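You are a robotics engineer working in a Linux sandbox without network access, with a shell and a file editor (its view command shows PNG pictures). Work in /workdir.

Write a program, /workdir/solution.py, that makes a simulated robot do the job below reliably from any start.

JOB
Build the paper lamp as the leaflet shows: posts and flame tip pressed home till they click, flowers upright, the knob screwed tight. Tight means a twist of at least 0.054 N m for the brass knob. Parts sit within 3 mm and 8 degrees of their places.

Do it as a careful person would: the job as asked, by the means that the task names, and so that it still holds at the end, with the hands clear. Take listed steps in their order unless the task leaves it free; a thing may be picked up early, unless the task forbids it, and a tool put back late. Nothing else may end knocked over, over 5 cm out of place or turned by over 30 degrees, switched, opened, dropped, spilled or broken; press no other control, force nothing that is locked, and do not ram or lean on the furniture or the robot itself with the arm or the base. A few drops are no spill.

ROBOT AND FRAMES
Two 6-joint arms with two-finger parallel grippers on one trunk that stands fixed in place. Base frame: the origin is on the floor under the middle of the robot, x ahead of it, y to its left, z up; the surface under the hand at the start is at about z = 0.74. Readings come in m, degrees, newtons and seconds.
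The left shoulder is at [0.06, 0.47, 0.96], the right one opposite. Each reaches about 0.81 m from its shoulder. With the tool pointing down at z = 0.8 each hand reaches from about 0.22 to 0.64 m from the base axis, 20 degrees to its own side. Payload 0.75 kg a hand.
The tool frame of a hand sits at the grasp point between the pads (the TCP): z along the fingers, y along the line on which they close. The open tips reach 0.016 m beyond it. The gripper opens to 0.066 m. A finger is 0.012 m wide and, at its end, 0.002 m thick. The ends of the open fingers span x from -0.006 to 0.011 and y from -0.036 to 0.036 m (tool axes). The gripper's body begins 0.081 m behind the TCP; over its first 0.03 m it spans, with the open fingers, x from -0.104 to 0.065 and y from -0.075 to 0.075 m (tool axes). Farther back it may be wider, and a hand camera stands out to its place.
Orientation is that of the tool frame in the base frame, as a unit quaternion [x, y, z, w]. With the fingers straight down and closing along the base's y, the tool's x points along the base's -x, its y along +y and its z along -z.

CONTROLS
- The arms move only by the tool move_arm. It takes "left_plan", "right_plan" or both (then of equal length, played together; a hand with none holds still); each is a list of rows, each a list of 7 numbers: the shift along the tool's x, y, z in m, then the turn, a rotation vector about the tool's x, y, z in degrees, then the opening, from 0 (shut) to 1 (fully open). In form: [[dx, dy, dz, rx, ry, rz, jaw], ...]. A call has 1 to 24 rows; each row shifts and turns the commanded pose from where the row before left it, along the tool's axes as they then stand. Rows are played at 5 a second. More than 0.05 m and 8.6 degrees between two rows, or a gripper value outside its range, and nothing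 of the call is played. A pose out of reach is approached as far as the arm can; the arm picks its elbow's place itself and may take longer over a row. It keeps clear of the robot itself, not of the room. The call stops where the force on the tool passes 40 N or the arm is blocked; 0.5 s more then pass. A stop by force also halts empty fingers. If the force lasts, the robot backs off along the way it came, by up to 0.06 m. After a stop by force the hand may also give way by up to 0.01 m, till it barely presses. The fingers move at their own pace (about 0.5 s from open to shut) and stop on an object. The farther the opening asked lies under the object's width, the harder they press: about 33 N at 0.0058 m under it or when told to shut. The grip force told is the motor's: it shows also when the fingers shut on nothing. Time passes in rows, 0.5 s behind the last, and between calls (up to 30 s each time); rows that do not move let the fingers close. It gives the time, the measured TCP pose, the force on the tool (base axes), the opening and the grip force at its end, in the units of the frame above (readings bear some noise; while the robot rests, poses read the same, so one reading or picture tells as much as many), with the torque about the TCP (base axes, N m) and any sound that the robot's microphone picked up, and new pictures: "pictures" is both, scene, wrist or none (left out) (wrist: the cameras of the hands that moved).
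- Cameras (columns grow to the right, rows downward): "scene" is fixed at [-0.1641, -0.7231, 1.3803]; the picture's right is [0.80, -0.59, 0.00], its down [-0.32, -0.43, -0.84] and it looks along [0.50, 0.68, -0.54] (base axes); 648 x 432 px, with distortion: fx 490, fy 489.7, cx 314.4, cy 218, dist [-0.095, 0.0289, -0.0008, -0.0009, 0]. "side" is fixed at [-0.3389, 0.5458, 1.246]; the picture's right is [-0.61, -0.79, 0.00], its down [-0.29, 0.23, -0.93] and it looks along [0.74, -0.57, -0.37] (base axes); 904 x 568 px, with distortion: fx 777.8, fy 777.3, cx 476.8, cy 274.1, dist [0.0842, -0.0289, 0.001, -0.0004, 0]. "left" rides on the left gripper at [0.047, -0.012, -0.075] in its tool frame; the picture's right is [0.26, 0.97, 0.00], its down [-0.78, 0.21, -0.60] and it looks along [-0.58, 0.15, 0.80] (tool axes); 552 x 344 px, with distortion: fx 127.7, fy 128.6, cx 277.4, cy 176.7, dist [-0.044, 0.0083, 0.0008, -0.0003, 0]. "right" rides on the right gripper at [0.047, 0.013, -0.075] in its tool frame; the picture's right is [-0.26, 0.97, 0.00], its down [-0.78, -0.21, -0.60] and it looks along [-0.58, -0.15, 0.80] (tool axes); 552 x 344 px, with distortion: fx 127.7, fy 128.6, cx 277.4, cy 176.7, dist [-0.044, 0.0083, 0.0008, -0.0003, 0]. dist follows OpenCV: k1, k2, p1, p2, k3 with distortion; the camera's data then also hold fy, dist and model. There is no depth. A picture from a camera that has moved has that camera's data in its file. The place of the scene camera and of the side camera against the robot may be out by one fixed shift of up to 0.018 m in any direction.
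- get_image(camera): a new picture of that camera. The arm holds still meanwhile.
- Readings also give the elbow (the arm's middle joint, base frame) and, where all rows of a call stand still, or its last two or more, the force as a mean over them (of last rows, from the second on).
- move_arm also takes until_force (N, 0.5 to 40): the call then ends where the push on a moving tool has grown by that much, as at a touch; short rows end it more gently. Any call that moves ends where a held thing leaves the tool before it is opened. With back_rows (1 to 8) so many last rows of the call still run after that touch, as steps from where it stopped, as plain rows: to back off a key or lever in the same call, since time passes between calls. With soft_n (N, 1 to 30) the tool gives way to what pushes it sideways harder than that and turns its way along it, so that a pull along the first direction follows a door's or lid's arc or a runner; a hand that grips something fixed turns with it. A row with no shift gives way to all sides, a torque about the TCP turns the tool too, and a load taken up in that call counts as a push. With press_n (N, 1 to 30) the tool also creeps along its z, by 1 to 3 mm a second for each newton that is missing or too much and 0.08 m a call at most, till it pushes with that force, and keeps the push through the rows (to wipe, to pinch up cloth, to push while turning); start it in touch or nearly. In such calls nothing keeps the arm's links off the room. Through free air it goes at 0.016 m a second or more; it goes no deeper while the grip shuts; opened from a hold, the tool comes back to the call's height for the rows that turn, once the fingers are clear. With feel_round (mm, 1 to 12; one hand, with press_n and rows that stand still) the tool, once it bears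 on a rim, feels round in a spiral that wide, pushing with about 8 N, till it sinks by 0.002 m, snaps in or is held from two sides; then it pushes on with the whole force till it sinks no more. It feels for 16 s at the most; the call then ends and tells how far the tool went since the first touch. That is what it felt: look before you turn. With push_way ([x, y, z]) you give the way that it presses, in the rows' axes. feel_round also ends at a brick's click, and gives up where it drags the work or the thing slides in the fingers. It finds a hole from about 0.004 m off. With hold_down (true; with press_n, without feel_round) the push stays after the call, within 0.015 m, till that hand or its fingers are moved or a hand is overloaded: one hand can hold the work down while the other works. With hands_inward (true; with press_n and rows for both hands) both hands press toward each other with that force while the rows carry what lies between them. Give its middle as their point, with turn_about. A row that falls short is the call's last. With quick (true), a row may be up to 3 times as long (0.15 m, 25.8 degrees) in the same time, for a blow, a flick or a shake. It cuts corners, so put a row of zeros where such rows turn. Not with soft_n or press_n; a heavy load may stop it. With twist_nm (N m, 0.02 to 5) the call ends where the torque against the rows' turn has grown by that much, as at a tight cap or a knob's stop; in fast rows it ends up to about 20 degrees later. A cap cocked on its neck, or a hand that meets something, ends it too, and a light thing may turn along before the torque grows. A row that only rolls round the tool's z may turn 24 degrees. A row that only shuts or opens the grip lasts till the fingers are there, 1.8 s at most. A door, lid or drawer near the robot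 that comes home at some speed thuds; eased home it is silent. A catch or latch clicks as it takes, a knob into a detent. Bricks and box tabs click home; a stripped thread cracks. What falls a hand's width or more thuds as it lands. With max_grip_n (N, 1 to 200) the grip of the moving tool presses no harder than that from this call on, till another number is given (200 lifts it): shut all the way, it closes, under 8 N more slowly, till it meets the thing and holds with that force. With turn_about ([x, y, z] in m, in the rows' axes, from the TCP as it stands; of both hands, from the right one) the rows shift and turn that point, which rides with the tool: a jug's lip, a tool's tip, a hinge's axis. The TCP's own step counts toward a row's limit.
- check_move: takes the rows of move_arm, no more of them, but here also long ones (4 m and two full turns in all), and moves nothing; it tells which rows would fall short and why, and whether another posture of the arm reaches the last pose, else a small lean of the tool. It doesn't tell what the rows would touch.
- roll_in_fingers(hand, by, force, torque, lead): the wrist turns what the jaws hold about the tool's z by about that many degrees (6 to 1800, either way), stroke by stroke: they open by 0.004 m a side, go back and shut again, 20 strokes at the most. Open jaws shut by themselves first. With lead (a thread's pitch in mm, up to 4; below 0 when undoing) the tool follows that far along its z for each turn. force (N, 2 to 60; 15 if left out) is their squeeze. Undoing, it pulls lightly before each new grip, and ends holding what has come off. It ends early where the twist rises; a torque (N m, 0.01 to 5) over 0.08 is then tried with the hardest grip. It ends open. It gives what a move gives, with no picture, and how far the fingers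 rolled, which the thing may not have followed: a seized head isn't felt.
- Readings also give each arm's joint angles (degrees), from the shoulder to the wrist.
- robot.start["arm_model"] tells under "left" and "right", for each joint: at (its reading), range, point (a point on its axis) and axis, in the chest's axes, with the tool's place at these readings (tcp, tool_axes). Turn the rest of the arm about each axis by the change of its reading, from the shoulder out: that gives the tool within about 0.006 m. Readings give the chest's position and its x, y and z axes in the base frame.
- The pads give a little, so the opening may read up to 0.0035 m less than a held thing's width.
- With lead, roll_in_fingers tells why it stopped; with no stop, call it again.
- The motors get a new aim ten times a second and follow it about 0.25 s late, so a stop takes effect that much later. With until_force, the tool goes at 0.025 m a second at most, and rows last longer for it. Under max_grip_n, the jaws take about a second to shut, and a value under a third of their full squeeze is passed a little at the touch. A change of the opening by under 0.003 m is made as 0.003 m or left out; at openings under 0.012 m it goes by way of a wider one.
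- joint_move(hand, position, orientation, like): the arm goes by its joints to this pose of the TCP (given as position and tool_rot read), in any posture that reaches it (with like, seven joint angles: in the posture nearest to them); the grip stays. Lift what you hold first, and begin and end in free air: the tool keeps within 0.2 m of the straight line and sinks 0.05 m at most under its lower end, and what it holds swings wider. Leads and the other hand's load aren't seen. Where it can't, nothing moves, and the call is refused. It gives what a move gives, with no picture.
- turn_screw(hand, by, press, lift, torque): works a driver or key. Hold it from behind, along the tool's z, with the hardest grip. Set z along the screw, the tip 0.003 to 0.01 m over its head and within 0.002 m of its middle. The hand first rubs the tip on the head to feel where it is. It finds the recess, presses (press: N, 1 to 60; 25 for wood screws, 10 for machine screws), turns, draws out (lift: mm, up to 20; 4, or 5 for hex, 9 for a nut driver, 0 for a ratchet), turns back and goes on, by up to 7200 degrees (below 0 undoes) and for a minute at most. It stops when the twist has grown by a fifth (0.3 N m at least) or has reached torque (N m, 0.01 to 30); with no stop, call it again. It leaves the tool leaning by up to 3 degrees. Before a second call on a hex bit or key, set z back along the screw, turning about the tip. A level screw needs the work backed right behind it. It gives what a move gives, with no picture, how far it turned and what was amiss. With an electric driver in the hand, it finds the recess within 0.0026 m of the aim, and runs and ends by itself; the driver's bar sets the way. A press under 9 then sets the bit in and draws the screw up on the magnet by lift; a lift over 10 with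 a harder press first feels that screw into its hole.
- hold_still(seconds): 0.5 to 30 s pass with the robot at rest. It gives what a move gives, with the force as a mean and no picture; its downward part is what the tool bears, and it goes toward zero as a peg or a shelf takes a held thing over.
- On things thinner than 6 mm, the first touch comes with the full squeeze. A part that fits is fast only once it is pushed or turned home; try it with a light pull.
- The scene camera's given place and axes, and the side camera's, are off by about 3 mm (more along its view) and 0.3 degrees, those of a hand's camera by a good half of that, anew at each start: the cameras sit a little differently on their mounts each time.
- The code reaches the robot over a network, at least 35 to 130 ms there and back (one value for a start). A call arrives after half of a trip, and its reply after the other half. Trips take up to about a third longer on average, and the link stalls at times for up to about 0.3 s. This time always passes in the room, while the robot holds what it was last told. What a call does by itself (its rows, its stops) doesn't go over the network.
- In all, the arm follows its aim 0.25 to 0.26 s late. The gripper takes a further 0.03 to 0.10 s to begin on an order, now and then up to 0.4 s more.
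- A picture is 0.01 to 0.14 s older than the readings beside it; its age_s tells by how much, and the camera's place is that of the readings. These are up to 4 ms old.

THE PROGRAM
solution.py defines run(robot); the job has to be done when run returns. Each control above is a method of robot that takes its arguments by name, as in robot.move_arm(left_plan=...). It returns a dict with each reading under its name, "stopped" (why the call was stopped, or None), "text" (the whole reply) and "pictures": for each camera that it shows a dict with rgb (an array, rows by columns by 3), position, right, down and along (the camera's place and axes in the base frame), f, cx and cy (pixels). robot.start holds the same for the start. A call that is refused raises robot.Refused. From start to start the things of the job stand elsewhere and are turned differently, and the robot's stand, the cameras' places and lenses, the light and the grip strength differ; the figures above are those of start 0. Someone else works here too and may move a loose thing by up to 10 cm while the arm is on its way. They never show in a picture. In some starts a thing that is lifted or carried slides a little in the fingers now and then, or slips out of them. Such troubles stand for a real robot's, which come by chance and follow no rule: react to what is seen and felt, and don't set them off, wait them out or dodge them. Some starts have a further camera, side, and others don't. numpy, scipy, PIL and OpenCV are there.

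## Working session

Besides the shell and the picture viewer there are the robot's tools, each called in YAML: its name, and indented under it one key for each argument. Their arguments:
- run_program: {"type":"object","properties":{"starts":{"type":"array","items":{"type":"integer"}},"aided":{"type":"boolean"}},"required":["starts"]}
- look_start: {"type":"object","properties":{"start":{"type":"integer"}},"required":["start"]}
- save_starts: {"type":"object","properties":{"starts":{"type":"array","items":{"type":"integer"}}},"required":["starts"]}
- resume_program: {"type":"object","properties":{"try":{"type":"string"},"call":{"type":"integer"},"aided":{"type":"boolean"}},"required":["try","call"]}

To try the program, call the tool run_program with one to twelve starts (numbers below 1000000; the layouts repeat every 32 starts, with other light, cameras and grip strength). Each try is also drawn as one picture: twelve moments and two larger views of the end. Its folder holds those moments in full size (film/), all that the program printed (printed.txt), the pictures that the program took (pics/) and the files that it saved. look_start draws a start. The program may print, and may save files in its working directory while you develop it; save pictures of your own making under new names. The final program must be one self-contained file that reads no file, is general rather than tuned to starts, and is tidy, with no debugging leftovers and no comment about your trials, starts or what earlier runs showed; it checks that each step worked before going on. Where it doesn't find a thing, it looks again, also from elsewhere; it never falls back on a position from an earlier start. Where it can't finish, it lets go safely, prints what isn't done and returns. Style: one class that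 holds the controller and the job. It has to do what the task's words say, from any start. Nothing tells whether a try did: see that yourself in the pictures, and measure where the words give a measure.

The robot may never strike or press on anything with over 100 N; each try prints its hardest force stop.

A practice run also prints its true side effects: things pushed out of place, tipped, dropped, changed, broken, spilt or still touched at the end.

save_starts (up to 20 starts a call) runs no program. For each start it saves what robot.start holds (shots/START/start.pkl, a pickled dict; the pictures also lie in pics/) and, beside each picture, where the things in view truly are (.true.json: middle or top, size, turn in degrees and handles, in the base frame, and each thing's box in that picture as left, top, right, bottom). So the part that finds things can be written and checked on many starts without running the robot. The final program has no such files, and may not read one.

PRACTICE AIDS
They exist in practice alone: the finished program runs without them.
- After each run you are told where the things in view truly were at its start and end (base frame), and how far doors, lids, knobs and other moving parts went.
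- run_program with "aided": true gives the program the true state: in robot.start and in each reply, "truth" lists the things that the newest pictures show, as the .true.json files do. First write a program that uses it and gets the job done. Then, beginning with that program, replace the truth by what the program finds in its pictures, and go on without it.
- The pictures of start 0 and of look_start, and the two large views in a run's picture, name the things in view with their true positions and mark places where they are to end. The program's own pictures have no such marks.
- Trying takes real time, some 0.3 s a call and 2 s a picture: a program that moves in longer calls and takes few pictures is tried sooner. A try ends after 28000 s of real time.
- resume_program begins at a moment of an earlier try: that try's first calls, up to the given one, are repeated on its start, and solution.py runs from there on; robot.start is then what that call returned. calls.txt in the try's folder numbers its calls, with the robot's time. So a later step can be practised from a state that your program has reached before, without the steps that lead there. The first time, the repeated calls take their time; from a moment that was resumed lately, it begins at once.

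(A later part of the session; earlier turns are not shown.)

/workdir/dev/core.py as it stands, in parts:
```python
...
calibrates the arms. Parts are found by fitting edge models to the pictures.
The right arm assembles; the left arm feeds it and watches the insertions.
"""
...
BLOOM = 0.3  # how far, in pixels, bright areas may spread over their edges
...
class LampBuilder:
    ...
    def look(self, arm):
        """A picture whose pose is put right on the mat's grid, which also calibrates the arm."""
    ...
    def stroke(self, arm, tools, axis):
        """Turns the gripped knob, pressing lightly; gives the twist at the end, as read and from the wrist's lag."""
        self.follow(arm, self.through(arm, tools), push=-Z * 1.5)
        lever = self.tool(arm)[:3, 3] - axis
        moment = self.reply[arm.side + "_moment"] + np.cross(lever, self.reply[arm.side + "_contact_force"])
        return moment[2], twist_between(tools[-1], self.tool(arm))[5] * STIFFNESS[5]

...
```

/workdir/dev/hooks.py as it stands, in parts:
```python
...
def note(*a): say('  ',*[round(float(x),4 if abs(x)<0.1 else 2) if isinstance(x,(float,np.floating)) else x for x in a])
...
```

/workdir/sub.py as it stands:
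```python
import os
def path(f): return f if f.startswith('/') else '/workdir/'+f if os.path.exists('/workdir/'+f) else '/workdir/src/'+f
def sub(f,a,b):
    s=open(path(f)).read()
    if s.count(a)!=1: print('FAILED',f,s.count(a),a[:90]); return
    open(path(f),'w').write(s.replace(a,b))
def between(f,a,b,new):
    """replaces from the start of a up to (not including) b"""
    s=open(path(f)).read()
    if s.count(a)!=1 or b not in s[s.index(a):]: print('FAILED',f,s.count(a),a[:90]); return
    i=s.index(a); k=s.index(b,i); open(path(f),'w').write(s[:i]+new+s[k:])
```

```bash
cd /workdir && cat src/80_handle.py src/57_holds.py
```

```text
    # Finding parts.

    def nearest_arm(self, point):
        return min(self.arms, key=lambda arm: self.span(arm, point) + (arm.held is not None))

    @staticmethod
    def span(arm, point):
        return norm((point - SHOULDER[arm.side] - arm.errors[12:])[:2])

    def close_views(self, point, count=2, span=0.13):
        arm, views = self.nearest_arm(point), []
        self.make_room(arm)
        for _ in range(count):
            view = self.inspect(arm, point, span, views)
            views += [view] if view else []
        return views

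    def make_room(self, arm):
        if self.other(arm).held is None:
            self.park(self.other(arm))

    def confirm(self, thing):
        """Looks closely where a part is thought to lie; True, and its pose made exact, where it is there."""
        size = norm(thing.shape.high - thing.shape.low)
        views = self.close_views(middle_of(thing), 2, 0.11 + 0.4 * size)
        if not views:
            return False
        lean = 8 if size < 0.1 else 2
        fit = fit_part(views, thing, 0.003, lean)
        if fit.quality * fit.contrast < 0.3 or fit.quality < 0.85:
            near = [each for each in sightings(views, thing, 2)
                    if norm(apply(each.pose, thing.shape.middle) - middle_of(thing)) < 0.05]
            fit = max([fit, *near], key=lambda each: (each.quality + 0.05 * (each is fit)) * each.contrast)
        fit = fit_part(views, copy_at(thing, fit.pose), 0.002, lean)
        note("confirm", thing.name, fit.quality, fit.contrast, 1e3 * (fit.pose[:3, 3] - thing.pose[:3, 3]))
        if fit.quality < 0.52 or fit.contrast < 0.2:
            return False
        thing.pose, thing.sure = fit.pose, True
        return True

    def search(self, near):
        """Ever more views: round a point, then over the whole board, from near and from farther off."""
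        if near is not None:
            yield self.close_views([*near[:2], MAT_Z], 3, 0.2)
        for span, arm in itertools.product((0.2, 0.27), [arm for arm in self.arms if arm.held is None]):
            self.make_room(arm)
            views = []
            for point in SURVEY[arm.side]:
                views += filter(None, [self.inspect(arm, [*point, MAT_Z], span, views[-1:])])
            yield views

    def find(self, thing):
        """Makes sure of where a loose part lies."""
        if thing.pose is not None and self.confirm(thing):
            return
        near, thing.pose = None if thing.pose is None else middle_of(thing), None
        for views in self.search(near):
            for fit in sightings(views, thing)[:2]:
                note("sighting", thing.name, fit.quality, fit.contrast, 1e3 * apply(fit.pose, thing.shape.middle))
                thing.pose = fit.pose
                if fit.quality * fit.contrast > 0.12 and self.confirm(thing):
                    return
                thing.pose = None
        raise Stuck("the %s is not to be found" % thing.name)

    # Planning how to take and place.

    def stance(self, arm, thing, way, place, grasp, rise, ignore=()):
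        """The easiest way for an arm to have this hold on a part at a place, with room to come, go and rise."""
        found = []
        for spin in way.spins:
            tool = place @ spin @ grasp
            path = self.easy_path(arm, [shifted(tool, Z * rise), tool, tool @ pose(-Z * 0.04)])
            if path:
                ease = min(self.comfort(q) for q in path)
                found.append(Record(cost=max(0, 22 - ease) ** 2 / 200 + 0.1 * (abs(path[1][5]) + abs(path[1][3])),
                                    arm=arm, way=way, spin=spin, grasp=grasp, path=path))
        best = None
        for each in sorted(found, key=lambda each: each.cost):
            if best is None or each.cost < best.cost:
                gap = self.clearance(arm, each.path, way.opening, [thing, *ignore], alone=True).min()
                each.cost += max(0, 0.006 - gap) * 150
                if gap > 0 and (best is None or each.cost < best.cost):
                    best = each
        return best

    def stances(self, thing, way, place, rise, ignore=()):
        """The stances of both arms for each hold, best first."""
        found = []
        for arm, (dislike, grasp) in itertools.product(self.arms, way.holds):
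            stance = self.stance(arm, thing, way, place, grasp, rise, ignore)
            if stance:
                stance.cost += dislike / 2
                found.append(stance)
        return sorted(found, key=lambda each: each.cost)

    @staticmethod
    def best(choices, thing):
        if not choices:
            raise Stuck("the %s is out of reach" % thing.name)
        return choices[0]

    @staticmethod
    def pair(takes, places):
        """The best stances in which one arm both takes a part and places it, or None."""
        pairs = [Record(cost=take.cost + place.cost, take=take, place=place) for take in takes for place in places
                 if take.arm is place.arm and take.grasp is place.grasp]
        return min(pairs, key=lambda each: each.cost, default=None)

    def at_seat(self, thing, seat):
        way = HANDLING[kind_of(thing)]
        return self.stances(thing, way, shifted(self.lamp[0].pose @ seat, Z * way.free), way.rim + 0.02 - way.free)

    def at_rest(self, thing, ways=HANDLING):
        way = ways.get(kind_of(thing))
        return self.stances(thing, way, thing.pose, way.lift) if way else []

    def route(self, thing, seat):
        """The best way to bring a part to its seat, with one hand or from hand to hand, or None."""
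        places = self.at_seat(thing, seat)
        routes = [self.pair(self.at_rest(thing), places)]
        for take in self.at_rest(thing, PASSING):
            routes += [Record(cost=take.cost + place.cost + (4 if place.arm is take.arm else 0.7), take=take, place=place)
                       for place in places]
        return min(filter(None, routes), key=lambda each: each.cost, default=None)

    @staticmethod
    def gap_round(thing, place, others):
        """The gap that a part at this place would leave to the others."""
        points = apply(place, thing.shape.skin)
        return min(distance(other.shape, apply(inverse(other.pose), points)).min()
                   for other in others if other.pose is not None and other is not thing)

    def free_places(self, thing, rests=None):
        """Poses in which a part can be put down on the mat, clear of all else, the nearest first."""
        spots = [np.array([x, y]) for x in (-0.115, -0.065, -0.005) for y in np.arange(-0.39, 0.4, 0.06)]
        for spot in sorted(spots, key=lambda spot: norm(spot - middle_of(thing)[:2])):
            for rest in rests or LOOKS[kind_of(thing)].steady:
                place = resting(thing.shape, rest, spot)
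                if self.gap_round(thing, place, [self.board, *self.things]) > 0.02:
                    yield place

    def takes(self, thing):
        return self.at_rest(thing)[:4] + self.at_rest(thing, ENDWISE)

    def stopover(self, thing, takes, places):
        """A way to take a part to a free place, or None; if possible one that leads on to one of the placing stances."""
        def there(stances):
            return list(filter(None, (self.stance(each.arm, thing, each.way, place, each.grasp, each.way.lift)
                                      for each in stances)))

        best = None
        for count, place in enumerate(self.free_places(thing) if takes and places else []):
            second = self.pair(there(places[:3]), places)
            onward = second.cost if second else 10 + 30 * self.span(places[0].arm, place[:3, 3])
            first = self.pair(takes, there(takes)) if best is None or onward < best.total else None
            if first and (best is None or onward + first.place.cost < best.total):
                best = Record(**vars(first), goal=place, onward=onward, total=onward + first.place.cost)
            if best and best.total < 1.3 + 0.006 * count:
                break
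        return best

    # Taking and letting go.

    def take(self, thing, stance, freedom=None, pivot=None):
        """Grips a part, after a last look at it from just above."""
        arm, way = stance.arm, stance.way
        arm.way = way
        self.set_opening(arm, way.opening)
        self.travel(arm, stance.path[2])
        view, fast = self.look(arm), self.built_in(thing)
        if fast:
            self.see_lamp([view])
        if freedom is None:
            small = norm(thing.shape.high - thing.shape.low) < 0.1
            freedom, pivot = leeway((0.003, 0.003, 0.0005), 1.5 if small else 0.4, 7 if small else 2), middle_of(thing)
        fit = fit_edges([view], [thing], freedom, pivot)
        note("take", thing.name, fit.quality, fit.count, 1e3 * (apply(fit.pose, thing.shape.middle) - middle_of(thing)))
        thing.sure = False
        if fit.quality > 0.45:
            thing.pose = fit.pose
        elif not fast:
            raise Stuck("the %s is not where it was" % thing.name)
        tool = thing.pose @ stance.spin @ stance.grasp
        self.glide(arm, tool @ pose(-Z * 0.015))
        self.glide(arm, tool, 0.008)
        self.settle(arm, tool, 0.0015, 3, (0, 0, 0.012))
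        self.set_opening(arm, 0.0)
        note("gripped", arm.width, arm.squeeze, 1e3 * twist_between(tool, self.tool(arm))[:3])
        if not way.width - 0.0045 < arm.width < way.width + 0.003 or arm.width < 0.0004:
            self.let_go(arm)
            raise Stuck("the fingers did not get hold of the %s" % thing.name)
        thing.pose = thing.pose @ stance.spin
        grip = inverse(self.tool(arm)) @ thing.pose
        grip[1, 3] -= apply(grip, apply(stance.grasp, (0.004, 0, 0.012)))[1]
        arm.held, arm.grip, arm.taken, arm.gauge, arm.awry = thing, grip, grip, arm.width, False
        self.expect_load(arm)

    @staticmethod
    def expect_load(arm):
        slope = jacobian(arm.side, arm.q, SHOULDER[arm.side]) @ (jacobian(arm.side, arm.q)[2] / STIFFNESS)
        arm.doubt = arm.doubt + np.outer(slope, slope) * 0.5 ** 2

    def rise(self, arm, height):
        self.glide(arm, shifted(self.tool(arm), Z * height), 0.012)

    def relax(self, arm):
        self.follow(arm, [arm.q], free=False)

    def let_go(self, arm):
        """Opens the fingers and draws them back as far as the arm reaches."""
        self.relax(arm)
        arm.held = None
        self.set_opening(arm, arm.way.opening, max_grip_n=200)
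        self.expect_load(arm)
        path = (self.solve(arm, self.tool(arm) @ pose(-Z * back)) for back in (0.01, 0.02, 0.03, 0.04))
        self.follow(arm, list(itertools.takewhile(lambda q: q is not None, path)))

    def see_slide(self, arm, view):
        """Measures how far the held part has slid and swung between the pads, in a view of the other hand's camera."""
        tool, fits = self.tool(arm), []
        pads, freedom = apply(tool, PADS), leeway((0.003, 0, 0.003), (0, 3), 0, tool[:3, :3])
        for swing in (0, 10, -10, 20, -20, 30, -30, 40, -40):
            guess = tool @ pose(PADS, turn(Y * rad(swing))) @ pose(-PADS) @ arm.taken
            fits.append(fit_edges([view], [copy_at(arm.held, guess)], freedom, pads))
            if fits[-1].quality > 0.8:
                break
        best = max(fits, key=lambda fit: fit.quality * fit.count)
        note("swing", best.quality, best.count, (twist_between(np.eye(4), inverse(tool @ arm.taken) @ best.pose) * [1e3, 0, 1e3, 0, 57.3, 0])[::2])
        if best.quality > 0.62 and abs(unit(view.pose[:3, 3] - middle_of(arm.held)) @ tool[:3, 1]) > 0.4:
            arm.taken = inverse(tool) @ best.pose

    def see_grip(self, arm, views):
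        """Measures how the held part sits in the fingers: as it was taken, unless it has clearly slid."""
        thing, tool = arm.held, self.tool(arm)
        thing.pose, pads = tool @ arm.taken, apply(tool, PADS)
        slack = len(views)
        near = fit_edges(views, [thing], slack * leeway((0.0004, 0.0003, 0.0004), (0.4, 0.6), 0.4, tool[:3, :3]), pads)
        wide = near if near.quality > 0.75 else fit_edges(
            views, [thing], leeway((0.003, 0.0005, 0.003), (1, 4), 1, tool[:3, :3]), pads)
        slid = wide.quality > max(0.5, near.quality + 0.22)
        fit = wide if slid else near
        note("grip", near.quality, wide.quality, "SLID" * slid, 1e3 * (inverse(thing.pose) @ fit.pose)[:3, 3])
        arm.grip = inverse(tool) @ fit.pose if fit.quality > 0.35 else arm.taken
        arm.taken = arm.grip if slid or len(views) > 1 else arm.taken
        self.carry_along(arm)
        return fit

    def lift_clear(self, arm):
        for _ in range(8):
            if self.clearance(arm, [arm.q])[0] < 0.008:
                self.rise(arm, 0.02)

    def pick_up(self, thing, stance):
        self.make_room(stance.arm)
        self.take(thing, stance)
        self.rise(stance.arm, stance.way.lift)
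        if self.gap_round(thing, thing.pose, self.lamp) < 0.003:
            self.lift_clear(stance.arm)
        self.see_grip(stance.arm, [self.look(stance.arm)])

    def show(self, giver):
        """Holds a part upright in front of the robot, where the other hand's camera sees how it sits in the fingers."""
        thing, taker = giver.held, self.other(giver)
        meeting = pose(giver.errors[12:] + [0.27, 0, 0.94], turn(Z * MIRROR[giver.side] * np.pi / 2))
        self.park(taker)
        self.travel(giver, self.through(giver, [meeting @ inverse(giver.grip)])[0])
        views = [self.look(giver)]
        self.set_opening(taker, FULL_OPENING)
        views += filter(None, [self.inspect(taker, apply(thing.pose, Z * 0.09), 0.15, (), thing.pose[:3, 1])])
        if len(views) > 1:
            self.see_slide(giver, views[1])
        self.see_grip(giver, views)

    def hand_over(self, giver, choices):
        """The other hand takes the part from the far side, with the first of these ways and holds that has room."""
        thing, taker, spin = giver.held, self.other(giver), pose((0, 0, 0), turn(Z * np.pi))
        self.show(giver)
        stances, giver.held = [], None
        try:
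            for way, grasp in choices:
                path = [self.solve(taker, thing.pose @ spin @ grasp @ pose(-Z * back)) for back in (0, 0.02, 0.04)]
                if all(q is not None for q in path) and self.clearance(taker, path, way.opening, [thing]).min() > 0.002:
                    stances.append(Record(arm=taker, way=way, spin=spin, grasp=grasp, path=path))
            freedom = leeway((0.0007, 0.003, 0.0007), (1, 0.3), 2, thing.pose[:3, :3])
            self.take(thing, self.best(stances, thing), freedom, apply(self.tool(giver), PADS))
        finally:
            giver.held = None if taker.held else thing
        self.let_go(giver)
        self.park(giver)
        self.see_grip(taker, [self.look(taker)])

    def relay(self, thing, route):
        """Moves a part to another place on the mat."""
        note("relay", thing.name, 1e3 * route.goal[:3, 3], route.cost, route.onward)
        self.pick_up(thing, route.take)
        self.put_down(route.take.arm, route.goal @ route.place.spin)
        self.find(thing)

    def ways_out(self, thing):
        """Straight slides that take a part past all else to where it can be gripped, the shortest first."""
        others = [self.board, *self.things]
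        for length, angle in itertools.product((0.04, 0.08, 0.12), rad(np.arange(0, 360, 15))):
            move = length * np.array([np.cos(angle), np.sin(angle), 0])
            gaps = [self.gap_round(thing, shifted(thing.pose, move * part), others) for part in np.linspace(0, 1, 9)]
            on_mat = (np.abs(middle_of(thing)[:2] + move[:2] - MAT_MIDDLE) < MAT_HALF - 0.02).all()
            if on_mat and min(gaps) > min(gaps[0], 0.003) - 0.001 and gaps[-1] > 0.02:
                yield move

    def raking(self, thing, move):
        """The easiest way to draw a part along a move, or None: the shut fingertips behind it, else a fork on its far end."""
        way, found = unit(move), []
        extent = ((middle_of(thing) - apply(thing.pose, thing.shape.skin)) @ way).max()
        spots = [(0.008, 0.004, 0.0), (0.024, 0.004, 0.0), (0.014, 0.009, 0.0)]
        spots += [(beyond, 0.007, 0.006) for beyond in (0.012, 0.007, 0.002, -0.003, -0.008)]
        for beyond, height, opening in spots:
            tips = np.append((middle_of(thing) - way * (extent + beyond))[:2], MAT_Z + height)
            beside = tips + np.outer([0, 0.002, -0.002, 0.004, -0.004], np.cross(Z, way))
            tips = beside[np.minimum(distance(BOARD, beside), 0.0125).argmax()]
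            for arm, azimuth, tilt, roll in itertools.product(self.arms, range(-90, 91, 6), range(0, 61, 3 if opening else 6),
                                                              (0, -15, 15)):
                tool = tool_pose(tips, azimuth, tilt) @ pose((0, 0, 0), turn(Z * rad(roll))) @ pose([-0.009, 0, -0.016])
                tools = [shifted(tool, (move + way * max(0, beyond)) * part) for part in np.linspace(0, 1, 13)]
                path = self.easy_path(arm, [shifted(tool, Z * 0.025), *tools[::2]])
                if path:
                    gap = min(self.clearance(arm, path[:1 if opening else 2], opening, alone=True).min(),
                              self.clearance(arm, path, opening, [thing], alone=True).min())
                    if gap > 0:
                        cost = (tilt + abs(roll)) / 200 - 200 * min(gap, 0.003)
                        found.append(Record(cost=cost, arm=arm, start=path[0], tools=tools, opening=opening, spot=(beyond, opening, azimuth, tilt, roll, gap)))
            if found:
                return min(found, key=lambda each: each.cost)
        return None

    def rake(self, thing):
        """Draws a part out of a spot where no fingers fit round it; where they bear on it, they do so lightly."""
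        moves = ((move, self.raking(thing, move)) for move in itertools.islice(self.ways_out(thing), 8))
        move, stroke = self.best(list(itertools.islice((each for each in moves if each[1]), 1)), thing)
        arm, tools = stroke.arm, stroke.tools
        note("rake", 1e3 * move, arm.side, stroke.cost, stroke.spot)
        self.make_room(arm)
        self.set_opening(arm, stroke.opening)
        self.travel(arm, stroke.start)
        self.look(arm)
        self.settle(arm, shifted(tools[0], Z * 0.02), 0.0012)
        for tool in tools[:1] * 5 + tools[1:]:
            self.glide(arm, shifted(tool, Z * max(0, self.tool(arm)[2, 3] - tool[2, 3] - 0.004)), 0.003, free=False)
            note("raked", 1e3 * twist_between(tool, self.tool(arm))[:3], arm.width)
            self.look(arm)
        thing.pose, thing.sure = shifted(thing.pose, move), False
        self.rise(arm, 0.04)
        self.set_opening(arm, FULL_OPENING / 2)
        self.find(thing)

    def put_aside(self, arm):
        """Sets the held part down at the nearest free place that the hand can get to; a pane goes back into the rack."""
        thing = arm.held
        slots = [slot for slot in SLOTS if self.gap_round(thing, slot, self.things) > 0.01]
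        for place in [*slots, *self.free_places(thing, [np.eye(3)])] if kind_of(thing) == "pane" else self.free_places(thing):
            stance = self.stance(arm, thing, arm.way, place, inverse(arm.grip), arm.way.lift)
            if stance:
                return self.put_down(arm, place @ stance.spin)
        raise Stuck("there is no place to put the %s down" % thing.name)

    def put_down(self, arm, place):
        """Sets the held part down gently."""
        self.travel(arm, self.through(arm, [shifted(place, Z * arm.way.lift) @ inverse(arm.grip)])[0])
        self.see_grip(arm, [self.look(arm)])
        self.glide(arm, shifted(place, Z * 0.008) @ inverse(arm.grip), 0.008)
        self.creep(arm, [shifted(place, Z * height) @ inverse(arm.grip) for height in np.linspace(0.008, -0.002, 5)], False)
        self.let_go(arm)



# How each part is handled. A hold is a tool pose in the part's frame, listed with how much it is disliked.

def hold(point, tilt, depth):
    """The fingers lean by tilt degrees toward the part's x and reach past the point by depth."""
    return tool_pose(point, 0, tilt) @ pose([-0.004, 0, depth - 0.016])


def handling(width, play, count, holds, lift=0.03, **seating):
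    """A way to hold a part: its width there, the room for each open finger, how many turns of it are alike."""
    spins = [pose((0, 0, 0), turn(Z * 2 * np.pi * k / count)) for k in range(count)]
    return Record(width=width, opening=width + 2 * play, spins=spins, holds=holds, lift=lift, **seating)


# A part meets the rim of its seat at one height over its place, is inside at another, and is let go by a third.
HANDLING = {
    "candle": handling(0.038, 0.009, 18, [(abs(t - 35) / 30, hold((0, 0, 0.027), t, 0.009)) for t in (0, 15, 30, 45, 60)],
                       rim=0.0065, inside=0.0035, rest=0.0, free=0.0, lean=4, lead=0.0012),
    "flame": handling(0.017, 0.0045, 24,
                      [(abs(abs(t) - 52) / 25 + 0.5 * (t < 0) + (depth < 0.003), hold((0, 0, 0.012), t, depth))
                       for depth, tilts in ((0.0045, (35, 50, 65, 78, 95, 120)), (0.0022, (60, 90)))
                       for t in (*tilts, *np.negative(tilts))],
                      rim=0.0085, inside=0.0072, rest=0.006, free=0.0),
    "post": handling(0.016, 0.006, 4, [(abs(t - 55) / 20, hold((0, 0, 0.07), t, 0.005)) for t in (45, 55, 65, 75, 90)],
                     rim=SOCKET_DEPTH, inside=SOCKET_DEPTH - 0.003, rest=0.003, free=0.0, lean=6, lead=0.0017, shown=0.06),
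    "pane": handling(0.004, 0.007, 2,
                     [(abs(t - 25) / 20, hold((-0.015, 0, 0.118), t, 0.005)) for t in (22, 33, 45, 60)], 0.04,
                     rim=0.132, free=0.025, shown=0.142),
    "lid": handling(0.016, 0.005, 4, [(abs(t - 15) / 20, hold((-0.022, 0, 0.0065), t, 0.0046 - t / 25000)) for t in (0, 15, 30, 45)],
                    rim=0.01, inside=0.007, rest=0.0, free=0.0, lean=0, lead=0.0),
    "knob": handling(0.028, 0.007, 18, [(abs(t) / 30 + 0.5 * (t < 0), hold((0, 0, 0.016), t, 0.007))
                                        for t in (0, 20, 35, 50, 65, 85, -20, -35, -50, -65, -85)],
                     rim=0.01, inside=0.0083, rest=0.007, free=0.0, lean=0, lead=0.0006)}
PRESSING = {
    "post": handling(0.008, 0.009, 4, [(t / 30, hold((0, 0, POST_TOP + 0.0045 + t / 13000), t, 0)) for t in range(0, 76, 15)]),
    "flame": handling(0.014, 0.006, 18, [(t / 30, hold((0, 0, 0.024), t, 0.003)) for t in range(0, 76, 15)])}
PASSING = {
    "post": handling(0.016, 0.006, 4, [(0, hold((0, 0, 0.12), 60, 0.005)), (0.5, hold((0, 0, 0.12), 80, 0.005))]),
    "pane": handling(0.004, 0.007, 2, [(0, hold((-0.031, 0, 0.123), 60, 0.005)), (1, hold((-0.039, 0, 0.11), 80, 0.005)),
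                                       (4, hold((0, 0, 0.124), 45, 0.004))], 0.04)}
ENDWISE = {"flame": handling(0.035, 0.005, 36, [(1, pose(Z * 0.0175, turn(X * rad(a))) @ hold((0, 0, 0), 0, 0.004))
                                                for a in (-90, 90)])}
SEATS = {"candle": [pose(Z * BASE_TOP)],
         "flame": [pose(Z * (BASE_TOP + 0.0418))],
         "post": [pose([*CORNERS[k], BASE_TOP - SOCKET_DEPTH]) for k in (0, 3, 2, 1)],
         "pane": [pose((0, 0, 0), turn(Z * rad(a))) @ pose([0, 0.05, BASE_TOP]) for a in (0, 270, 180, 90)],
         "lid": [pose(Z * 0.154)],
         "knob": [pose(Z * 0.164)]}
PITCH, TIGHT, SCREWING_GRIP = 0.001, 0.054, 14.0
FINISHED = make_shape([prism(0.132, (0, 0.165)), cylinder(0.006, (0, 0.174))])
```

```bash
cd /workdir && grep -n "bloom\|spot=" src/*.py | head -20; grep -c "note(" src/*.py; cat rng.sh lg.sh; cat /tmp/fs.py | head -30
```

```text
src/40_shape.py:208:    failed = Record(motion=np.eye(4), pose=group[0].pose, quality=0.0, count=0, amount=amount, sigma=amount + 1, bloom=0)
src/40_shape.py:229:                  sigma=np.sqrt(np.diag(np.linalg.inv(information)))[:-1], bloom=step[-1] * BLOOM)
src/80_handle.py:331:                        found.append(Record(cost=cost, arm=arm, start=path[0], tools=tools, opening=opening, spot=(beyond, opening, azimuth, tilt, roll, gap)))
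src/10_head.py:0
src/20_geom.py:0
src/30_camera.py:0
src/40_shape.py:0
src/50_parts.py:0
src/55_find.py:0
src/57_holds.py:0
src/60_arm.py:0
src/70_see.py:0
src/80_handle.py:9
src/82_insert.py:16
src/85_job.py:4
src/90_run.py:0
#!/bin/bash
# rng.sh RUN FROM TO [grep -v pattern]
awk -v a=$2 -v b=$3 '{ if (match($0,/#[0-9]+/)) { n=substr($0,RSTART+1,RLENGTH-1)+0; if (n>=a && n<=b) print } }' runs/$1*/log.txt | grep -v "${4:-zzzz}" | cut -c9-190 | sed 's/  */ /g'
#!/bin/bash
# lg.sh RUN [grep -v pattern] [n]
grep -v " look \|${2:-zzzz}" runs/$1*/log.txt | cut -c9-220 | sed 's/  */ /g' | head -${3:-100}
import glob,re,sys
for run in sorted(sum([glob.glob('runs/%s_*'%a) for a in sys.argv[1:]],[])):
    try: L=open(run+'/log.txt').read().split('\n')
    except: continue
    on=False; out=[]
    for l in L:
        if 'SAVED 02' in l: on=True
        if 'SAVED 03' in l: on=False
        if not on: continue
        m=re.search(r'\] +(lower|press (\d+)) \[([^\]]*)\]',l)
        if m:
            v=[float(x) for x in m.group(3).split()]
            if m.group(1)=='lower': last=v
            else:
                if m.group(2)=='4' and last: out.append('| (%.1f,%.1f) %.1f'%(last[0],last[1],last[2]+6.5)); last=None
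                out.append('%s:%.1f'%(m.group(2),v[2]))
        if 'snap' in l: out.append('SNAP')
        if 'TROUBLE' in l: out.append('T')
    if out: print(run[5:],*out)
```

```bash
cd /workdir && cat > /tmp/p.py <<'EOF'
from sub import sub
sub('80_handle.py', ", opening=opening, spot=(beyond, opening, azimuth, tilt, roll, gap)))", ", opening=opening))")
sub('80_handle.py', 'note("rake", 1e3 * move, arm.side, stroke.cost, stroke.spot)', 'note("rake", 1e3 * move, arm.side, stroke.cost, stroke.opening)')
sub('80_handle.py', """arm.width)
            self.look(arm)
        thing.pose, thing.sure = shifted""", """arm.width)
        thing.pose, thing.sure = shifted""")
sub('40_shape.py', ", sigma=amount + 1, bloom=0)", ", sigma=amount + 1)")
sub('40_shape.py', "[:-1], bloom=step[-1] * BLOOM)", "[:-1])")
sub('10_head.py', "The right arm assembles; the left arm feeds it and watches the insertions.", "Each part is put in by the arm that reaches its seat best; the other arm hands\nit over where that is needed, and watches the long parts go in.")
EOF
PYTHONPATH=/workdir python3 /tmp/p.py
cat > build.py <<'EOF'
import glob,sys,ast
src=''.join(open(f).read() for f in sorted(glob.glob('/workdir/src/*.py')))
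open('/workdir/dev/core.py','w').write(src)
compile(src,'core','exec')
def strip(src):
    drop=set()
    for n in ast.walk(ast.parse(src)):
        if isinstance(n,ast.Expr) and isinstance(n.value,ast.Call) and isinstance(n.value.func,ast.Name) and n.value.func.id in ('note','checkpoint'):
            drop|=set(range(n.lineno,n.end_lineno+1))
    out=''.join(l for k,l in enumerate(src.splitlines(True),1) if k not in drop)
    compile(out,'final','exec'); return out
open('/workdir/dev/final.py','w').write(strip(src))
if len(sys.argv)>1 and sys.argv[1]=='final': open('/workdir/solution.py','w').write(strip(src))
elif len(sys.argv)>1: open('/workdir/solution.py','w').write(src+'\n\n'+open('/workdir/dev/hooks.py').read()+'\n\n'+open(f'/workdir/dev/{sys.argv[1]}.py').read())
EOF
python3 build.py full && grep -n "note\b\|checkpoint" dev/final.py; grep -n "\.sigma\|\.amount" dev/final.py; wc -l dev/final.py; tail -16 solution.py | head -5
```

```text
2188 dev/final.py
LampBuilder.named=lambda s,k:[t for t in s.things if kind_of(t)==k]


@guarded
def run(j):
```

run_program:
  starts: [20,21,22,23,24,25,41]

```text
start 20: the program ran to its end; ended at 1324 s after 1010 calls; force stops 0; side effects: none; picture: runs/038_start20/film.png
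truly, at the start (base frame, m): battery candle middle [0.399, 0.301, 0.773], turned -95.0 degrees; paper pane middle [0.535, 0.135, 0.815], turned 0.0 degrees; paper pane middle [0.535, 0.183, 0.815], turned 0.0 degrees; paper pane middle [0.535, 0.231, 0.815], turned 0.0 degrees; paper pane middle [0.535, 0.279, 0.815], turned 0.0 degrees; lattice lid middle [0.431, -0.423, 0.758], turned -83.0 degrees; flame tip middle [0.345, 0.239, 0.749], turned -109.0 degrees; grooved post middle [0.395, -0.189, 0.766], turned -143.0 degrees; grooved post middle [0.443, -0.189, 0.766], turned -143.0 degrees; grooved post middle [0.491, -0.189, 0.766], turned -143.0 degrees; grooved post middle [0.539, -0.189, 0.766], turned -143.0 degrees; brass knob middle [0.522, 0.35, 0.759], turned 66.0 degrees; lamp base middle [0.52, 0.0, 0.762], turned -90.0 degrees; grey craft board middle [0.485, 0.0, 0.758], turned -90.0 degrees; right pencil drawer middle [0.542, -0.088, 0.652], slid to 0.0 (shut 0.0, open 0.3); calculator plus button middle [0.641, 0.11, 0.756], slid to -0.0 (shut 0.0, open 0.002)
truly, at the end (base frame, m): battery candle middle [0.435, -0.01, 0.795], turned -25.0 degrees; paper pane middle [0.45, 0.038, 0.835], turned -17.0 degrees; paper pane middle [0.483, -0.025, 0.835], turned -107.0 degrees; paper pane middle [0.421, -0.058, 0.835], turned 163.0 degrees; paper pane middle [0.388, 0.004, 0.835], turned -107.0 degrees; lattice lid middle [0.436, -0.01, 0.912], turned -108.0 degrees; flame tip middle [0.435, -0.01, 0.83], turned -176.0 degrees; grooved post middle [0.373, -0.044, 0.834], turned -14.0 degrees; grooved post middle [0.498, 0.023, 0.834], turned 75.0 degrees; grooved post middle [0.469, -0.072, 0.834], turned 75.0 degrees; grooved post middle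 [0.402, 0.052, 0.834], turned -15.0 degrees; brass knob middle [0.436, -0.01, 0.924], turned 29.0 degrees; washers drawer middle [0.481, -0.704, 1.083], slid to 0.0 (shut 0.0, open 0.095); spares drawer middle [0.481, -0.704, 1.024], slid to 0.0 (shut 0.0, open 0.095); cells drawer middle [0.481, -0.704, 1.142], slid to -0.0 (shut 0.0, open 0.095); wind-up radio crank middle [0.563, 0.538, 0.839], turned to -0.0 degrees (shut 0.0, open 360.0)
truly, parts that move: right pencil drawer slides from 0 (shut) to 300 (open) mm: 0 at the start, 0 to 0 on the way, 0 at the end; calculator plus button slides from 0 (shut) to 2 (open) mm: -0 at the start, -0 to -0 on the way, -0 at the end; spares drawer slides from 0 (shut) to 95 (open) mm: 0 at the start, 0 to 0 on the way, 0 at the end; top desk drawer slides from 0 (shut) to 364 (open) mm: 0 at the start, 0 to 0 on the way, 0 at the end; washers drawer slides from 0 (shut) to 95 (open) mm: 0 at the start, 0 to 0 on the way, 0 at the end; cells drawer slides from 0 (shut) to 95 (open) mm: -0 at the start, -0 to -0 on the way, -0 at the end; wind-up radio crank turns from 0 (shut) to 360 (open) degrees: -0 at the start, -0 to -0 on the way, -0 at the end; calculator zero button slides from 0 (shut) to 2 (open) mm: -0 at the start, -0 to -0 on the way, -0 at the end
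Trouble: the right arm stopped: stopped in row 1 (right hand): the held thing left the tool; the commanded pose is now the measured one.
The knob is tight, with about 0.20 N m.

start 21: the program ran to its end; ended at 200 s after 129 calls; force stops 0; side effects: none; picture: runs/038_start21/film.png
truly, at the start (base frame, m): battery candle middle [0.319, 0.066, 0.773], turned -101.0 degrees; paper pane middle [0.435, 0.185, 0.815], turned 0.0 degrees; paper pane middle [0.435, 0.233, 0.815], turned 0.0 degrees; paper pane middle [0.435, 0.281, 0.815], turned 0.0 degrees; paper pane middle [0.435, 0.329, 0.815], turned 0.0 degrees; lattice lid middle [0.399, -0.385, 0.758], turned -169.0 degrees; flame tip middle [0.357, 0.295, 0.757], turned -24.0 degrees; grooved post middle [0.295, -0.139, 0.766], turned -147.0 degrees; grooved post middle [0.343, -0.139, 0.766], turned -147.0 degrees; grooved post middle [0.391, -0.139, 0.766], turned -147.0 degrees; grooved post middle [0.439, -0.139, 0.766], turned -147.0 degrees; brass knob middle [0.335, 0.37, 0.759], turned 103.0 degrees; lamp base middle [0.42, 0.05, 0.762], turned -90.0 degrees; wind-up radio crank middle [0.444, 0.595, 0.839], turned to -0.0 degrees (shut 0.0, open 360.0); grey craft board middle [0.385, 0.05, 0.758], turned -90.0 degrees; fifty yen coin middle [0.555, 0.398, 0.745], turned -31.0 degrees
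truly, at the end (base frame, m): battery candle middle [0.307, 0.002, 0.773], turned -94.0 degrees; paper pane middle [0.435, 0.185, 0.815], turned 0.0 degrees; paper pane middle [0.435, 0.233, 0.815], turned 0.0 degrees; paper pane middle [0.435, 0.281, 0.815], turned 0.0 degrees; paper pane middle [0.435, 0.329, 0.815], turned 0.0 degrees; lattice lid middle [0.399, -0.385, 0.758], turned -169.0 degrees; flame tip middle [0.359, 0.299, 0.757], turned 54.0 degrees; grooved post middle [0.295, -0.14, 0.766], turned -146.0 degrees; grooved post middle [0.343, -0.14, 0.766], turned -146.0 degrees; grooved post middle [0.391, -0.14, 0.766], turned -146.0 degrees; grooved post middle [0.439, -0.14, 0.766], turned -146.0 degrees; brass knob middle [0.335, 0.37, 0.759], turned 103.0 degrees; washers drawer middle [0.381, -0.654, 1.083], slid to 0.0 (shut 0.0, open 0.095); spares drawer middle [0.381, -0.654, 1.024], slid to 0.0 (shut 0.0, open 0.095); wind-up radio crank middle [0.444, 0.595, 0.839], turned to -0.0 degrees (shut 0.0, open 360.0); fuses drawer middle [0.51, -0.654, 1.083], slid to -0.0 (shut 0.0, open 0.095)
truly, parts that move: wind-up radio crank turns from 0 (shut) to 360 (open) degrees: -0 at the start, -0 to -0 on the way, -0 at the end; spares drawer slides from 0 (shut) to 95 (open) mm: 0 at the start, 0 to 0 on the way, 0 at the end; cash box left dial turns from 0 (shut) to 324 (open) degrees: 0 at the start, 0 to 0 on the way, 0 at the end; calculator plus button slides from 0 (shut) to 2 (open) mm: -0 at the start, -0 to -0 on the way, -0 at the end; calculator equals button slides from 0 (shut) to 2 (open) mm: -0 at the start, -0 to -0 on the way, -0 at the end; washers drawer slides from 0 (shut) to 95 (open) mm: 0 at the start, 0 to 0 on the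 way, 0 at the end; fuses drawer slides from 0 (shut) to 95 (open) mm: -0 at the start, -0 to -0 on the way, -0 at the end; calculator clear button slides from 0 (shut) to 2 (open) mm: -0 at the start, -0 to -0 on the way, -0 at the end
Trouble: the candle is not where it was.
Trouble: the candle is not where it was.
Trouble: the candle is not where it was.
Trouble: the candle is not where it was.
Trouble: the candle is not where it was.
Trouble: the candle is not where it was.
GAVE UP the candle is not where it was

start 22: the program ran to its end; ended at 1168 s after 906 calls; force stops 0; side effects: none; picture: runs/038_start22/film.png
truly, at the start (base frame, m): battery candle middle [0.389, 0.089, 0.773], turned -70.0 degrees; paper pane middle [0.535, 0.135, 0.815], turned 0.0 degrees; paper pane middle [0.535, 0.183, 0.815], turned 0.0 degrees; paper pane middle [0.535, 0.231, 0.815], turned 0.0 degrees; paper pane middle [0.535, 0.279, 0.815], turned 0.0 degrees; lattice lid middle [0.523, -0.395, 0.758], turned 53.0 degrees; flame tip middle [0.4, -0.06, 0.757], turned 51.0 degrees; grooved post middle [0.395, -0.189, 0.766], turned -147.0 degrees; grooved post middle [0.443, -0.189, 0.766], turned -147.0 degrees; grooved post middle [0.491, -0.189, 0.766], turned -147.0 degrees; grooved post middle [0.539, -0.189, 0.766], turned -147.0 degrees; brass knob middle [0.405, 0.031, 0.759], turned 87.0 degrees; grey craft board middle [0.485, 0.0, 0.758], turned -90.0 degrees; lamp base middle [0.52, 0.0, 0.762], turned -90.0 degrees; calculator clear button middle [0.641, 0.19, 0.756], slid to -0.0 (shut 0.0, open 0.002); calculator zero button middle [0.641, 0.163, 0.756], slid to -0.0 (shut 0.0, open 0.002)
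truly, at the end (base frame, m): battery candle middle [0.432, 0.001, 0.795], turned -109.0 degrees; paper pane middle [0.425, 0.051, 0.835], turned 9.0 degrees; paper pane middle [0.481, 0.01, 0.835], turned -82.0 degrees; paper pane middle [0.44, -0.048, 0.835], turned -171.0 degrees; paper pane middle [0.383, -0.006, 0.835], turned -81.0 degrees; lattice lid middle [0.432, 0.002, 0.912], turned 8.0 degrees; flame tip middle [0.432, 0.001, 0.83], turned 167.0 degrees; grooved post middle [0.39, -0.055, 0.834], turned 100.0 degrees; grooved post middle [0.474, 0.059, 0.834], turned 11.0 degrees; grooved post middle [0.489, -0.04, 0.834], turned 100.0 degrees; grooved post middle [0.375, 0.044, 0.834], turned 11.0 degrees; brass knob middle [0.432, 0.002, 0.924], turned -83.0 degrees; washers drawer middle [0.481, -0.704, 1.083], slid to 0.0 (shut 0.0, open 0.095); bunch of keys middle [0.412, 0.521, 0.743], turned -17.0 degrees; spares drawer middle [0.481, -0.704, 1.024], slid to 0.0 (shut 0.0, open 0.095); cells drawer middle [0.481, -0.704, 1.142], slid to -0.0 (shut 0.0, open 0.095)
truly, parts that move: calculator clear button slides from 0 (shut) to 2 (open) mm: -0 at the start, -0 to -0 on the way, -0 at the end; calculator zero button slides from 0 (shut) to 2 (open) mm: -0 at the start, -0 to -0 on the way, -0 at the end; wind-up radio mode switch slides from 0 (shut) to 16 (open) mm: 0 at the start, 0 to 0 on the way, 0 at the end; right pencil drawer slides from 0 (shut) to 300 (open) mm: 0 at the start, 0 to 0 on the way, 0 at the end; cash box right dial turns from 0 (shut) to 324 (open) degrees: 0 at the start, 0 to 0 on the way, 0 at the end; spares drawer slides from 0 (shut) to 95 (open) mm: 0 at the start, 0 to 0 on the way, 0 at the end; calculator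 plus button slides from 0 (shut) to 2 (open) mm: -0 at the start, -0 to -0 on the way, -0 at the end; washers drawer slides from 0 (shut) to 95 (open) mm: 0 at the start, 0 to 0 on the way, 0 at the end
The knob is tight, with about 0.17 N m.

start 23: the program ran to its end; ended at 1490 s after 1061 calls; force stops 0; side effects: none; picture: runs/038_start23/film.png
truly, at the start (base frame, m): battery candle middle [0.413, -0.021, 0.773], turned -57.0 degrees; paper pane middle [0.535, 0.085, 0.815], turned 0.0 degrees; paper pane middle [0.535, 0.133, 0.815], turned 0.0 degrees; paper pane middle [0.535, 0.181, 0.815], turned 0.0 degrees; paper pane middle [0.535, 0.229, 0.815], turned 0.0 degrees; lattice lid middle [0.529, -0.433, 0.758], turned 136.0 degrees; flame tip middle [0.391, 0.201, 0.757], turned 138.0 degrees; grooved post middle [0.395, -0.239, 0.766], turned -151.0 degrees; grooved post middle [0.443, -0.239, 0.766], turned -151.0 degrees; grooved post middle [0.491, -0.239, 0.766], turned -151.0 degrees; grooved post middle [0.539, -0.239, 0.766], turned -151.0 degrees; brass knob middle [0.525, 0.301, 0.759], turned 38.0 degrees; lamp base middle [0.52, -0.05, 0.762], turned -90.0 degrees; grey craft board middle [0.485, -0.05, 0.758], turned -90.0 degrees; bunch of keys middle [0.412, 0.543, 0.743], turned -5.0 degrees; right pencil drawer middle [0.542, -0.138, 0.652], slid to 0.0 (shut 0.0, open 0.3)
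truly, at the end (base frame, m): battery candle middle [0.435, -0.05, 0.795], turned -97.0 degrees; paper pane middle [0.432, 0.0, 0.835], turned -176.0 degrees; paper pane middle [0.486, -0.047, 0.835], turned -86.0 degrees; paper pane middle [0.438, -0.1, 0.835], turned -176.0 degrees; paper pane middle [0.386, -0.053, 0.835], turned -87.0 degrees; lattice lid middle [0.436, -0.05, 0.912], turned -177.0 degrees; flame tip middle [0.435, -0.05, 0.829], turned 176.0 degrees; grooved post middle [0.389, -0.103, 0.834], turned 94.0 degrees; grooved post middle [0.482, 0.003, 0.834], turned 6.0 degrees; grooved post middle [0.489, -0.097, 0.834], turned 93.0 degrees; grooved post middle [0.383, -0.003, 0.834], turned 4.0 degrees; brass knob middle [0.436, -0.05, 0.924], turned -122.0 degrees; bunch of keys middle [0.412, 0.543, 0.743], turned -5.0 degrees; wind-up radio crank middle [0.548, 0.473, 0.839], turned to -0.0 degrees (shut 0.0, open 360.0); wind-up radio mode switch middle [0.513, 0.481, 0.771], slid to 0.0 (shut 0.0, open 0.016); washers drawer middle [0.481, -0.754, 1.083], slid to 0.0 (shut 0.0, open 0.095)
truly, parts that move: right pencil drawer slides from 0 (shut) to 300 (open) mm: 0 at the start, 0 to 0 on the way, 0 at the end; wind-up radio crank turns from 0 (shut) to 360 (open) degrees: -0 at the start, -0 to -0 on the way, -0 at the end; calculator plus button slides from 0 (shut) to 2 (open) mm: -0 at the start, -0 to -0 on the way, -0 at the end; spares drawer slides from 0 (shut) to 95 (open) mm: 0 at the start, 0 to 0 on the way, 0 at the end; top desk drawer slides from 0 (shut) to 364 (open) mm: 0 at the start, 0 to 0 on the way, 0 at the end; wind-up radio mode switch slides from 0 (shut) to 16 (open) mm: 0 at the start, 0 to 0 on the way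, 0 at the end; washers drawer slides from 0 (shut) to 95 (open) mm: 0 at the start, 0 to 0 on the way, 0 at the end; calculator equals button slides from 0 (shut) to 2 (open) mm: -0 at the start, -0 to -0 on the way, -0 at the end
Trouble: the flame is not where it was.
Trouble: the left arm stopped: stopped in row 3 (left hand): the held thing left the tool; the commanded pose is now the measured one.
The knob is tight, with about 0.15 N m.

start 24: the program ran to its end; ended at 1192 s after 945 calls; force stops 0; side effects: none; picture: runs/038_start24/film.png
truly, at the start (base frame, m): battery candle middle [0.427, 0.163, 0.773], turned 69.0 degrees; paper pane middle [0.535, 0.085, 0.815], turned 0.0 degrees; paper pane middle [0.535, 0.133, 0.815], turned 0.0 degrees; paper pane middle [0.535, 0.181, 0.815], turned 0.0 degrees; paper pane middle [0.535, 0.229, 0.815], turned 0.0 degrees; lattice lid middle [0.472, -0.493, 0.758], turned 42.0 degrees; flame tip middle [0.334, 0.291, 0.749], turned 4.0 degrees; grooved post middle [0.395, -0.239, 0.766], turned -150.0 degrees; grooved post middle [0.443, -0.239, 0.766], turned -150.0 degrees; grooved post middle [0.491, -0.239, 0.766], turned -150.0 degrees; grooved post middle [0.539, -0.239, 0.766], turned -150.0 degrees; brass knob middle [0.557, 0.298, 0.759], turned 47.0 degrees; lamp base middle [0.52, -0.05, 0.762], turned -90.0 degrees; grey craft board middle [0.485, -0.05, 0.758], turned -90.0 degrees; bunch of keys middle [0.438, 0.51, 0.743], turned -14.0 degrees; calculator clear button middle [0.641, 0.14, 0.756], slid to -0.0 (shut 0.0, open 0.002)
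truly, at the end (base frame, m): battery candle middle [0.436, -0.052, 0.795], turned 8.0 degrees; paper pane middle [0.439, -0.002, 0.835], turned -2.0 degrees; paper pane middle [0.487, -0.053, 0.835], turned -92.0 degrees; paper pane middle [0.435, -0.102, 0.835], turned 178.0 degrees; paper pane middle [0.386, -0.05, 0.835], turned -92.0 degrees; lattice lid middle [0.437, -0.052, 0.912], turned 88.0 degrees; flame tip middle [0.436, -0.052, 0.83], turned -28.0 degrees; grooved post middle [0.385, -0.1, 0.834], turned 0.0 degrees; grooved post middle [0.488, -0.003, 0.834], turned 89.0 degrees; grooved post middle [0.485, -0.103, 0.834], turned 90.0 degrees; grooved post middle [0.388, 0.0, 0.834], turned 0.0 degrees; brass knob middle [0.437, -0.052, 0.924], turned -32.0 degrees; bunch of keys middle [0.438, 0.51, 0.743], turned -14.0 degrees; washers drawer middle [0.481, -0.754, 1.083], slid to 0.0 (shut 0.0, open 0.095); wind-up radio crank middle [0.559, 0.529, 0.839], turned to -0.0 degrees (shut 0.0, open 360.0); spares drawer middle [0.481, -0.754, 1.024], slid to 0.0 (shut 0.0, open 0.095)
truly, parts that move: calculator clear button slides from 0 (shut) to 2 (open) mm: -0 at the start, -0 to -0 on the way, -0 at the end; calculator plus button slides from 0 (shut) to 2 (open) mm: -0 at the start, -0 to -0 on the way, -0 at the end; right pencil drawer slides from 0 (shut) to 300 (open) mm: 0 at the start, 0 to 0 on the way, 0 at the end; spares drawer slides from 0 (shut) to 95 (open) mm: 0 at the start, 0 to 0 on the way, 0 at the end; washers drawer slides from 0 (shut) to 95 (open) mm: 0 at the start, 0 to 0 on the way, 0 at the end; cells drawer slides from 0 (shut) to 95 (open) mm: -0 at the start, -0 to -0 on the way, -0 at the end; calculator zero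 button slides from 0 (shut) to 2 (open) mm: -0 at the start, -0 to -0 on the way, -0 at the end; calculator equals button slides from 0 (shut) to 2 (open) mm: -0 at the start, -0 to -0 on the way, -0 at the end
The knob is tight, with about 0.21 N m.

start 25: the program ran to its end; ended at 1266 s after 984 calls; force stops 0; side effects: none; picture: runs/038_start25/film.png
truly, at the start (base frame, m): battery candle middle [0.438, 0.325, 0.773], turned 60.0 degrees; paper pane middle [0.485, 0.135, 0.815], turned 0.0 degrees; paper pane middle [0.485, 0.183, 0.815], turned 0.0 degrees; paper pane middle [0.485, 0.231, 0.815], turned 0.0 degrees; paper pane middle [0.485, 0.279, 0.815], turned 0.0 degrees; lattice lid middle [0.434, -0.415, 0.758], turned 118.0 degrees; flame tip middle [0.307, 0.09, 0.748], turned 178.0 degrees; grooved post middle [0.345, -0.189, 0.766], turned -152.0 degrees; grooved post middle [0.393, -0.189, 0.766], turned -152.0 degrees; grooved post middle [0.441, -0.189, 0.766], turned -152.0 degrees; grooved post middle [0.489, -0.189, 0.766], turned -152.0 degrees; brass knob middle [0.511, 0.333, 0.759], turned 55.0 degrees; grey craft board middle [0.435, 0.0, 0.758], turned -90.0 degrees; calculator clear button middle [0.591, 0.191, 0.756], slid to -0.0 (shut 0.0, open 0.002); lamp base middle [0.47, 0.0, 0.762], turned -90.0 degrees; calculator zero button middle [0.591, 0.164, 0.756], slid to -0.0 (shut 0.0, open 0.002)
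truly, at the end (base frame, m): battery candle middle [0.475, -0.011, 0.795], turned 115.0 degrees; paper pane middle [0.479, 0.039, 0.835], turned -5.0 degrees; paper pane middle [0.525, -0.015, 0.835], turned -95.0 degrees; paper pane middle [0.471, -0.061, 0.835], turned 175.0 degrees; paper pane middle [0.426, -0.007, 0.835], turned -95.0 degrees; lattice lid middle [0.475, -0.011, 0.912], turned 175.0 degrees; flame tip middle [0.475, -0.011, 0.83], turned 43.0 degrees; grooved post middle [0.421, -0.057, 0.834], turned -2.0 degrees; grooved post middle [0.529, 0.035, 0.834], turned 88.0 degrees; grooved post middle [0.429, 0.043, 0.834], turned -3.0 degrees; grooved post middle [0.521, -0.065, 0.834], turned 87.0 degrees; brass knob middle [0.475, -0.011, 0.924], turned 50.0 degrees; washers drawer middle [0.431, -0.704, 1.083], slid to 0.0 (shut 0.0, open 0.095); spares drawer middle [0.431, -0.704, 1.024], slid to 0.0 (shut 0.0, open 0.095); cells drawer middle [0.431, -0.704, 1.142], slid to -0.0 (shut 0.0, open 0.095); wind-up radio crank middle [0.495, 0.575, 0.839], turned to -0.0 degrees (shut 0.0, open 360.0)
truly, parts that move: calculator clear button slides from 0 (shut) to 2 (open) mm: -0 at the start, -0 to -0 on the way, -0 at the end; calculator zero button slides from 0 (shut) to 2 (open) mm: -0 at the start, -0 to -0 on the way, -0 at the end; wind-up radio mode switch slides from 0 (shut) to 16 (open) mm: 0 at the start, 0 to 0 on the way, 0 at the end; calculator plus button slides from 0 (shut) to 2 (open) mm: -0 at the start, -0 to -0 on the way, -0 at the end; cash box middle dial turns from 0 (shut) to 324 (open) degrees: 0 at the start, 0 to 0 on the way, 0 at the end; spares drawer slides from 0 (shut) to 95 (open) mm: 0 at the start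, 0 to 0 on the way, 0 at the end; cash box left dial turns from 0 (shut) to 324 (open) degrees: 0 at the start, 0 to 0 on the way, 0 at the end; calculator equals button slides from 0 (shut) to 2 (open) mm: -0 at the start, -0 to -0 on the way, -0 at the end
The knob is tight, with about 0.14 N m.

start 41: the program ran to its end; ended at 1677 s after 1265 calls; force stops 0; side effects: none; picture: runs/038_start41/film.png
truly, at the start (base frame, m): battery candle middle [0.399, 0.042, 0.769], turned 95.0 degrees; paper pane middle [0.585, 0.185, 0.815], turned 0.0 degrees; paper pane middle [0.585, 0.233, 0.815], turned 0.0 degrees; paper pane middle [0.585, 0.281, 0.815], turned 0.0 degrees; paper pane middle [0.585, 0.329, 0.815], turned 0.0 degrees; lattice lid middle [0.48, -0.348, 0.758], turned -92.0 degrees; flame tip middle [0.586, 0.155, 0.757], turned -15.0 degrees; grooved post middle [0.445, -0.139, 0.766], turned -146.0 degrees; grooved post middle [0.493, -0.139, 0.766], turned -146.0 degrees; grooved post middle [0.541, -0.139, 0.766], turned -146.0 degrees; grooved post middle [0.589, -0.139, 0.766], turned -146.0 degrees; brass knob middle [0.403, 0.22, 0.751], turned -145.0 degrees; lamp base middle [0.57, 0.05, 0.762], turned -90.0 degrees; grey craft board middle [0.535, 0.05, 0.758], turned -90.0 degrees; bunch of keys middle [0.473, 0.6, 0.743], turned -1.0 degrees; right pencil drawer middle [0.592, -0.038, 0.652], slid to 0.0 (shut 0.0, open 0.3)
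truly, at the end (base frame, m): battery candle middle [0.482, 0.017, 0.795], turned 178.0 degrees; paper pane middle [0.49, 0.067, 0.835], turned -8.0 degrees; paper pane middle [0.532, 0.01, 0.835], turned -98.0 degrees; paper pane middle [0.476, -0.032, 0.835], turned 172.0 degrees; paper pane middle [0.433, 0.025, 0.835], turned -98.0 degrees; lattice lid middle [0.483, 0.018, 0.912], turned 81.0 degrees; flame tip middle [0.482, 0.017, 0.83], turned 100.0 degrees; grooved post middle [0.426, -0.025, 0.834], turned -10.0 degrees; grooved post middle [0.539, 0.06, 0.834], turned 171.0 degrees; grooved post middle [0.525, -0.039, 0.834], turned 82.0 degrees; grooved post middle [0.44, 0.074, 0.834], turned 81.0 degrees; brass knob middle [0.483, 0.018, 0.924], turned 165.0 degrees; washers drawer middle [0.531, -0.654, 1.083], slid to 0.0 (shut 0.0, open 0.095); spares drawer middle [0.531, -0.654, 1.024], slid to 0.0 (shut 0.0, open 0.095); cells drawer middle [0.531, -0.654, 1.142], slid to -0.0 (shut 0.0, open 0.095); bunch of keys middle [0.473, 0.6, 0.743], turned -1.0 degrees
truly, parts that move: right pencil drawer slides from 0 (shut) to 300 (open) mm: 0 at the start, 0 to 0 on the way, 0 at the end; spares drawer slides from 0 (shut) to 95 (open) mm: 0 at the start, 0 to 0 on the way, 0 at the end; calculator plus button slides from 0 (shut) to 2 (open) mm: -0 at the start, -0 to -0 on the way, -0 at the end; washers drawer slides from 0 (shut) to 95 (open) mm: 0 at the start, 0 to 0 on the way, 0 at the end; cells drawer slides from 0 (shut) to 95 (open) mm: -0 at the start, -0 to -0 on the way, -0 at the end; calculator equals button slides from 0 (shut) to 2 (open) mm: -0 at the start, -0 to -0 on the way, -0 at the end; wind-up radio crank turns from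 0 (shut) to 360 (open) degrees: -0 at the start, -0 to -0 on the way, -0 at the end; wind-up radio mode switch slides from 0 (shut) to 16 (open) mm: 0 at the start, 0 to 0 on the way, 0 at the end
Trouble: the knob does not get tight.
The knob is tight, with about 0.13 N m.
```

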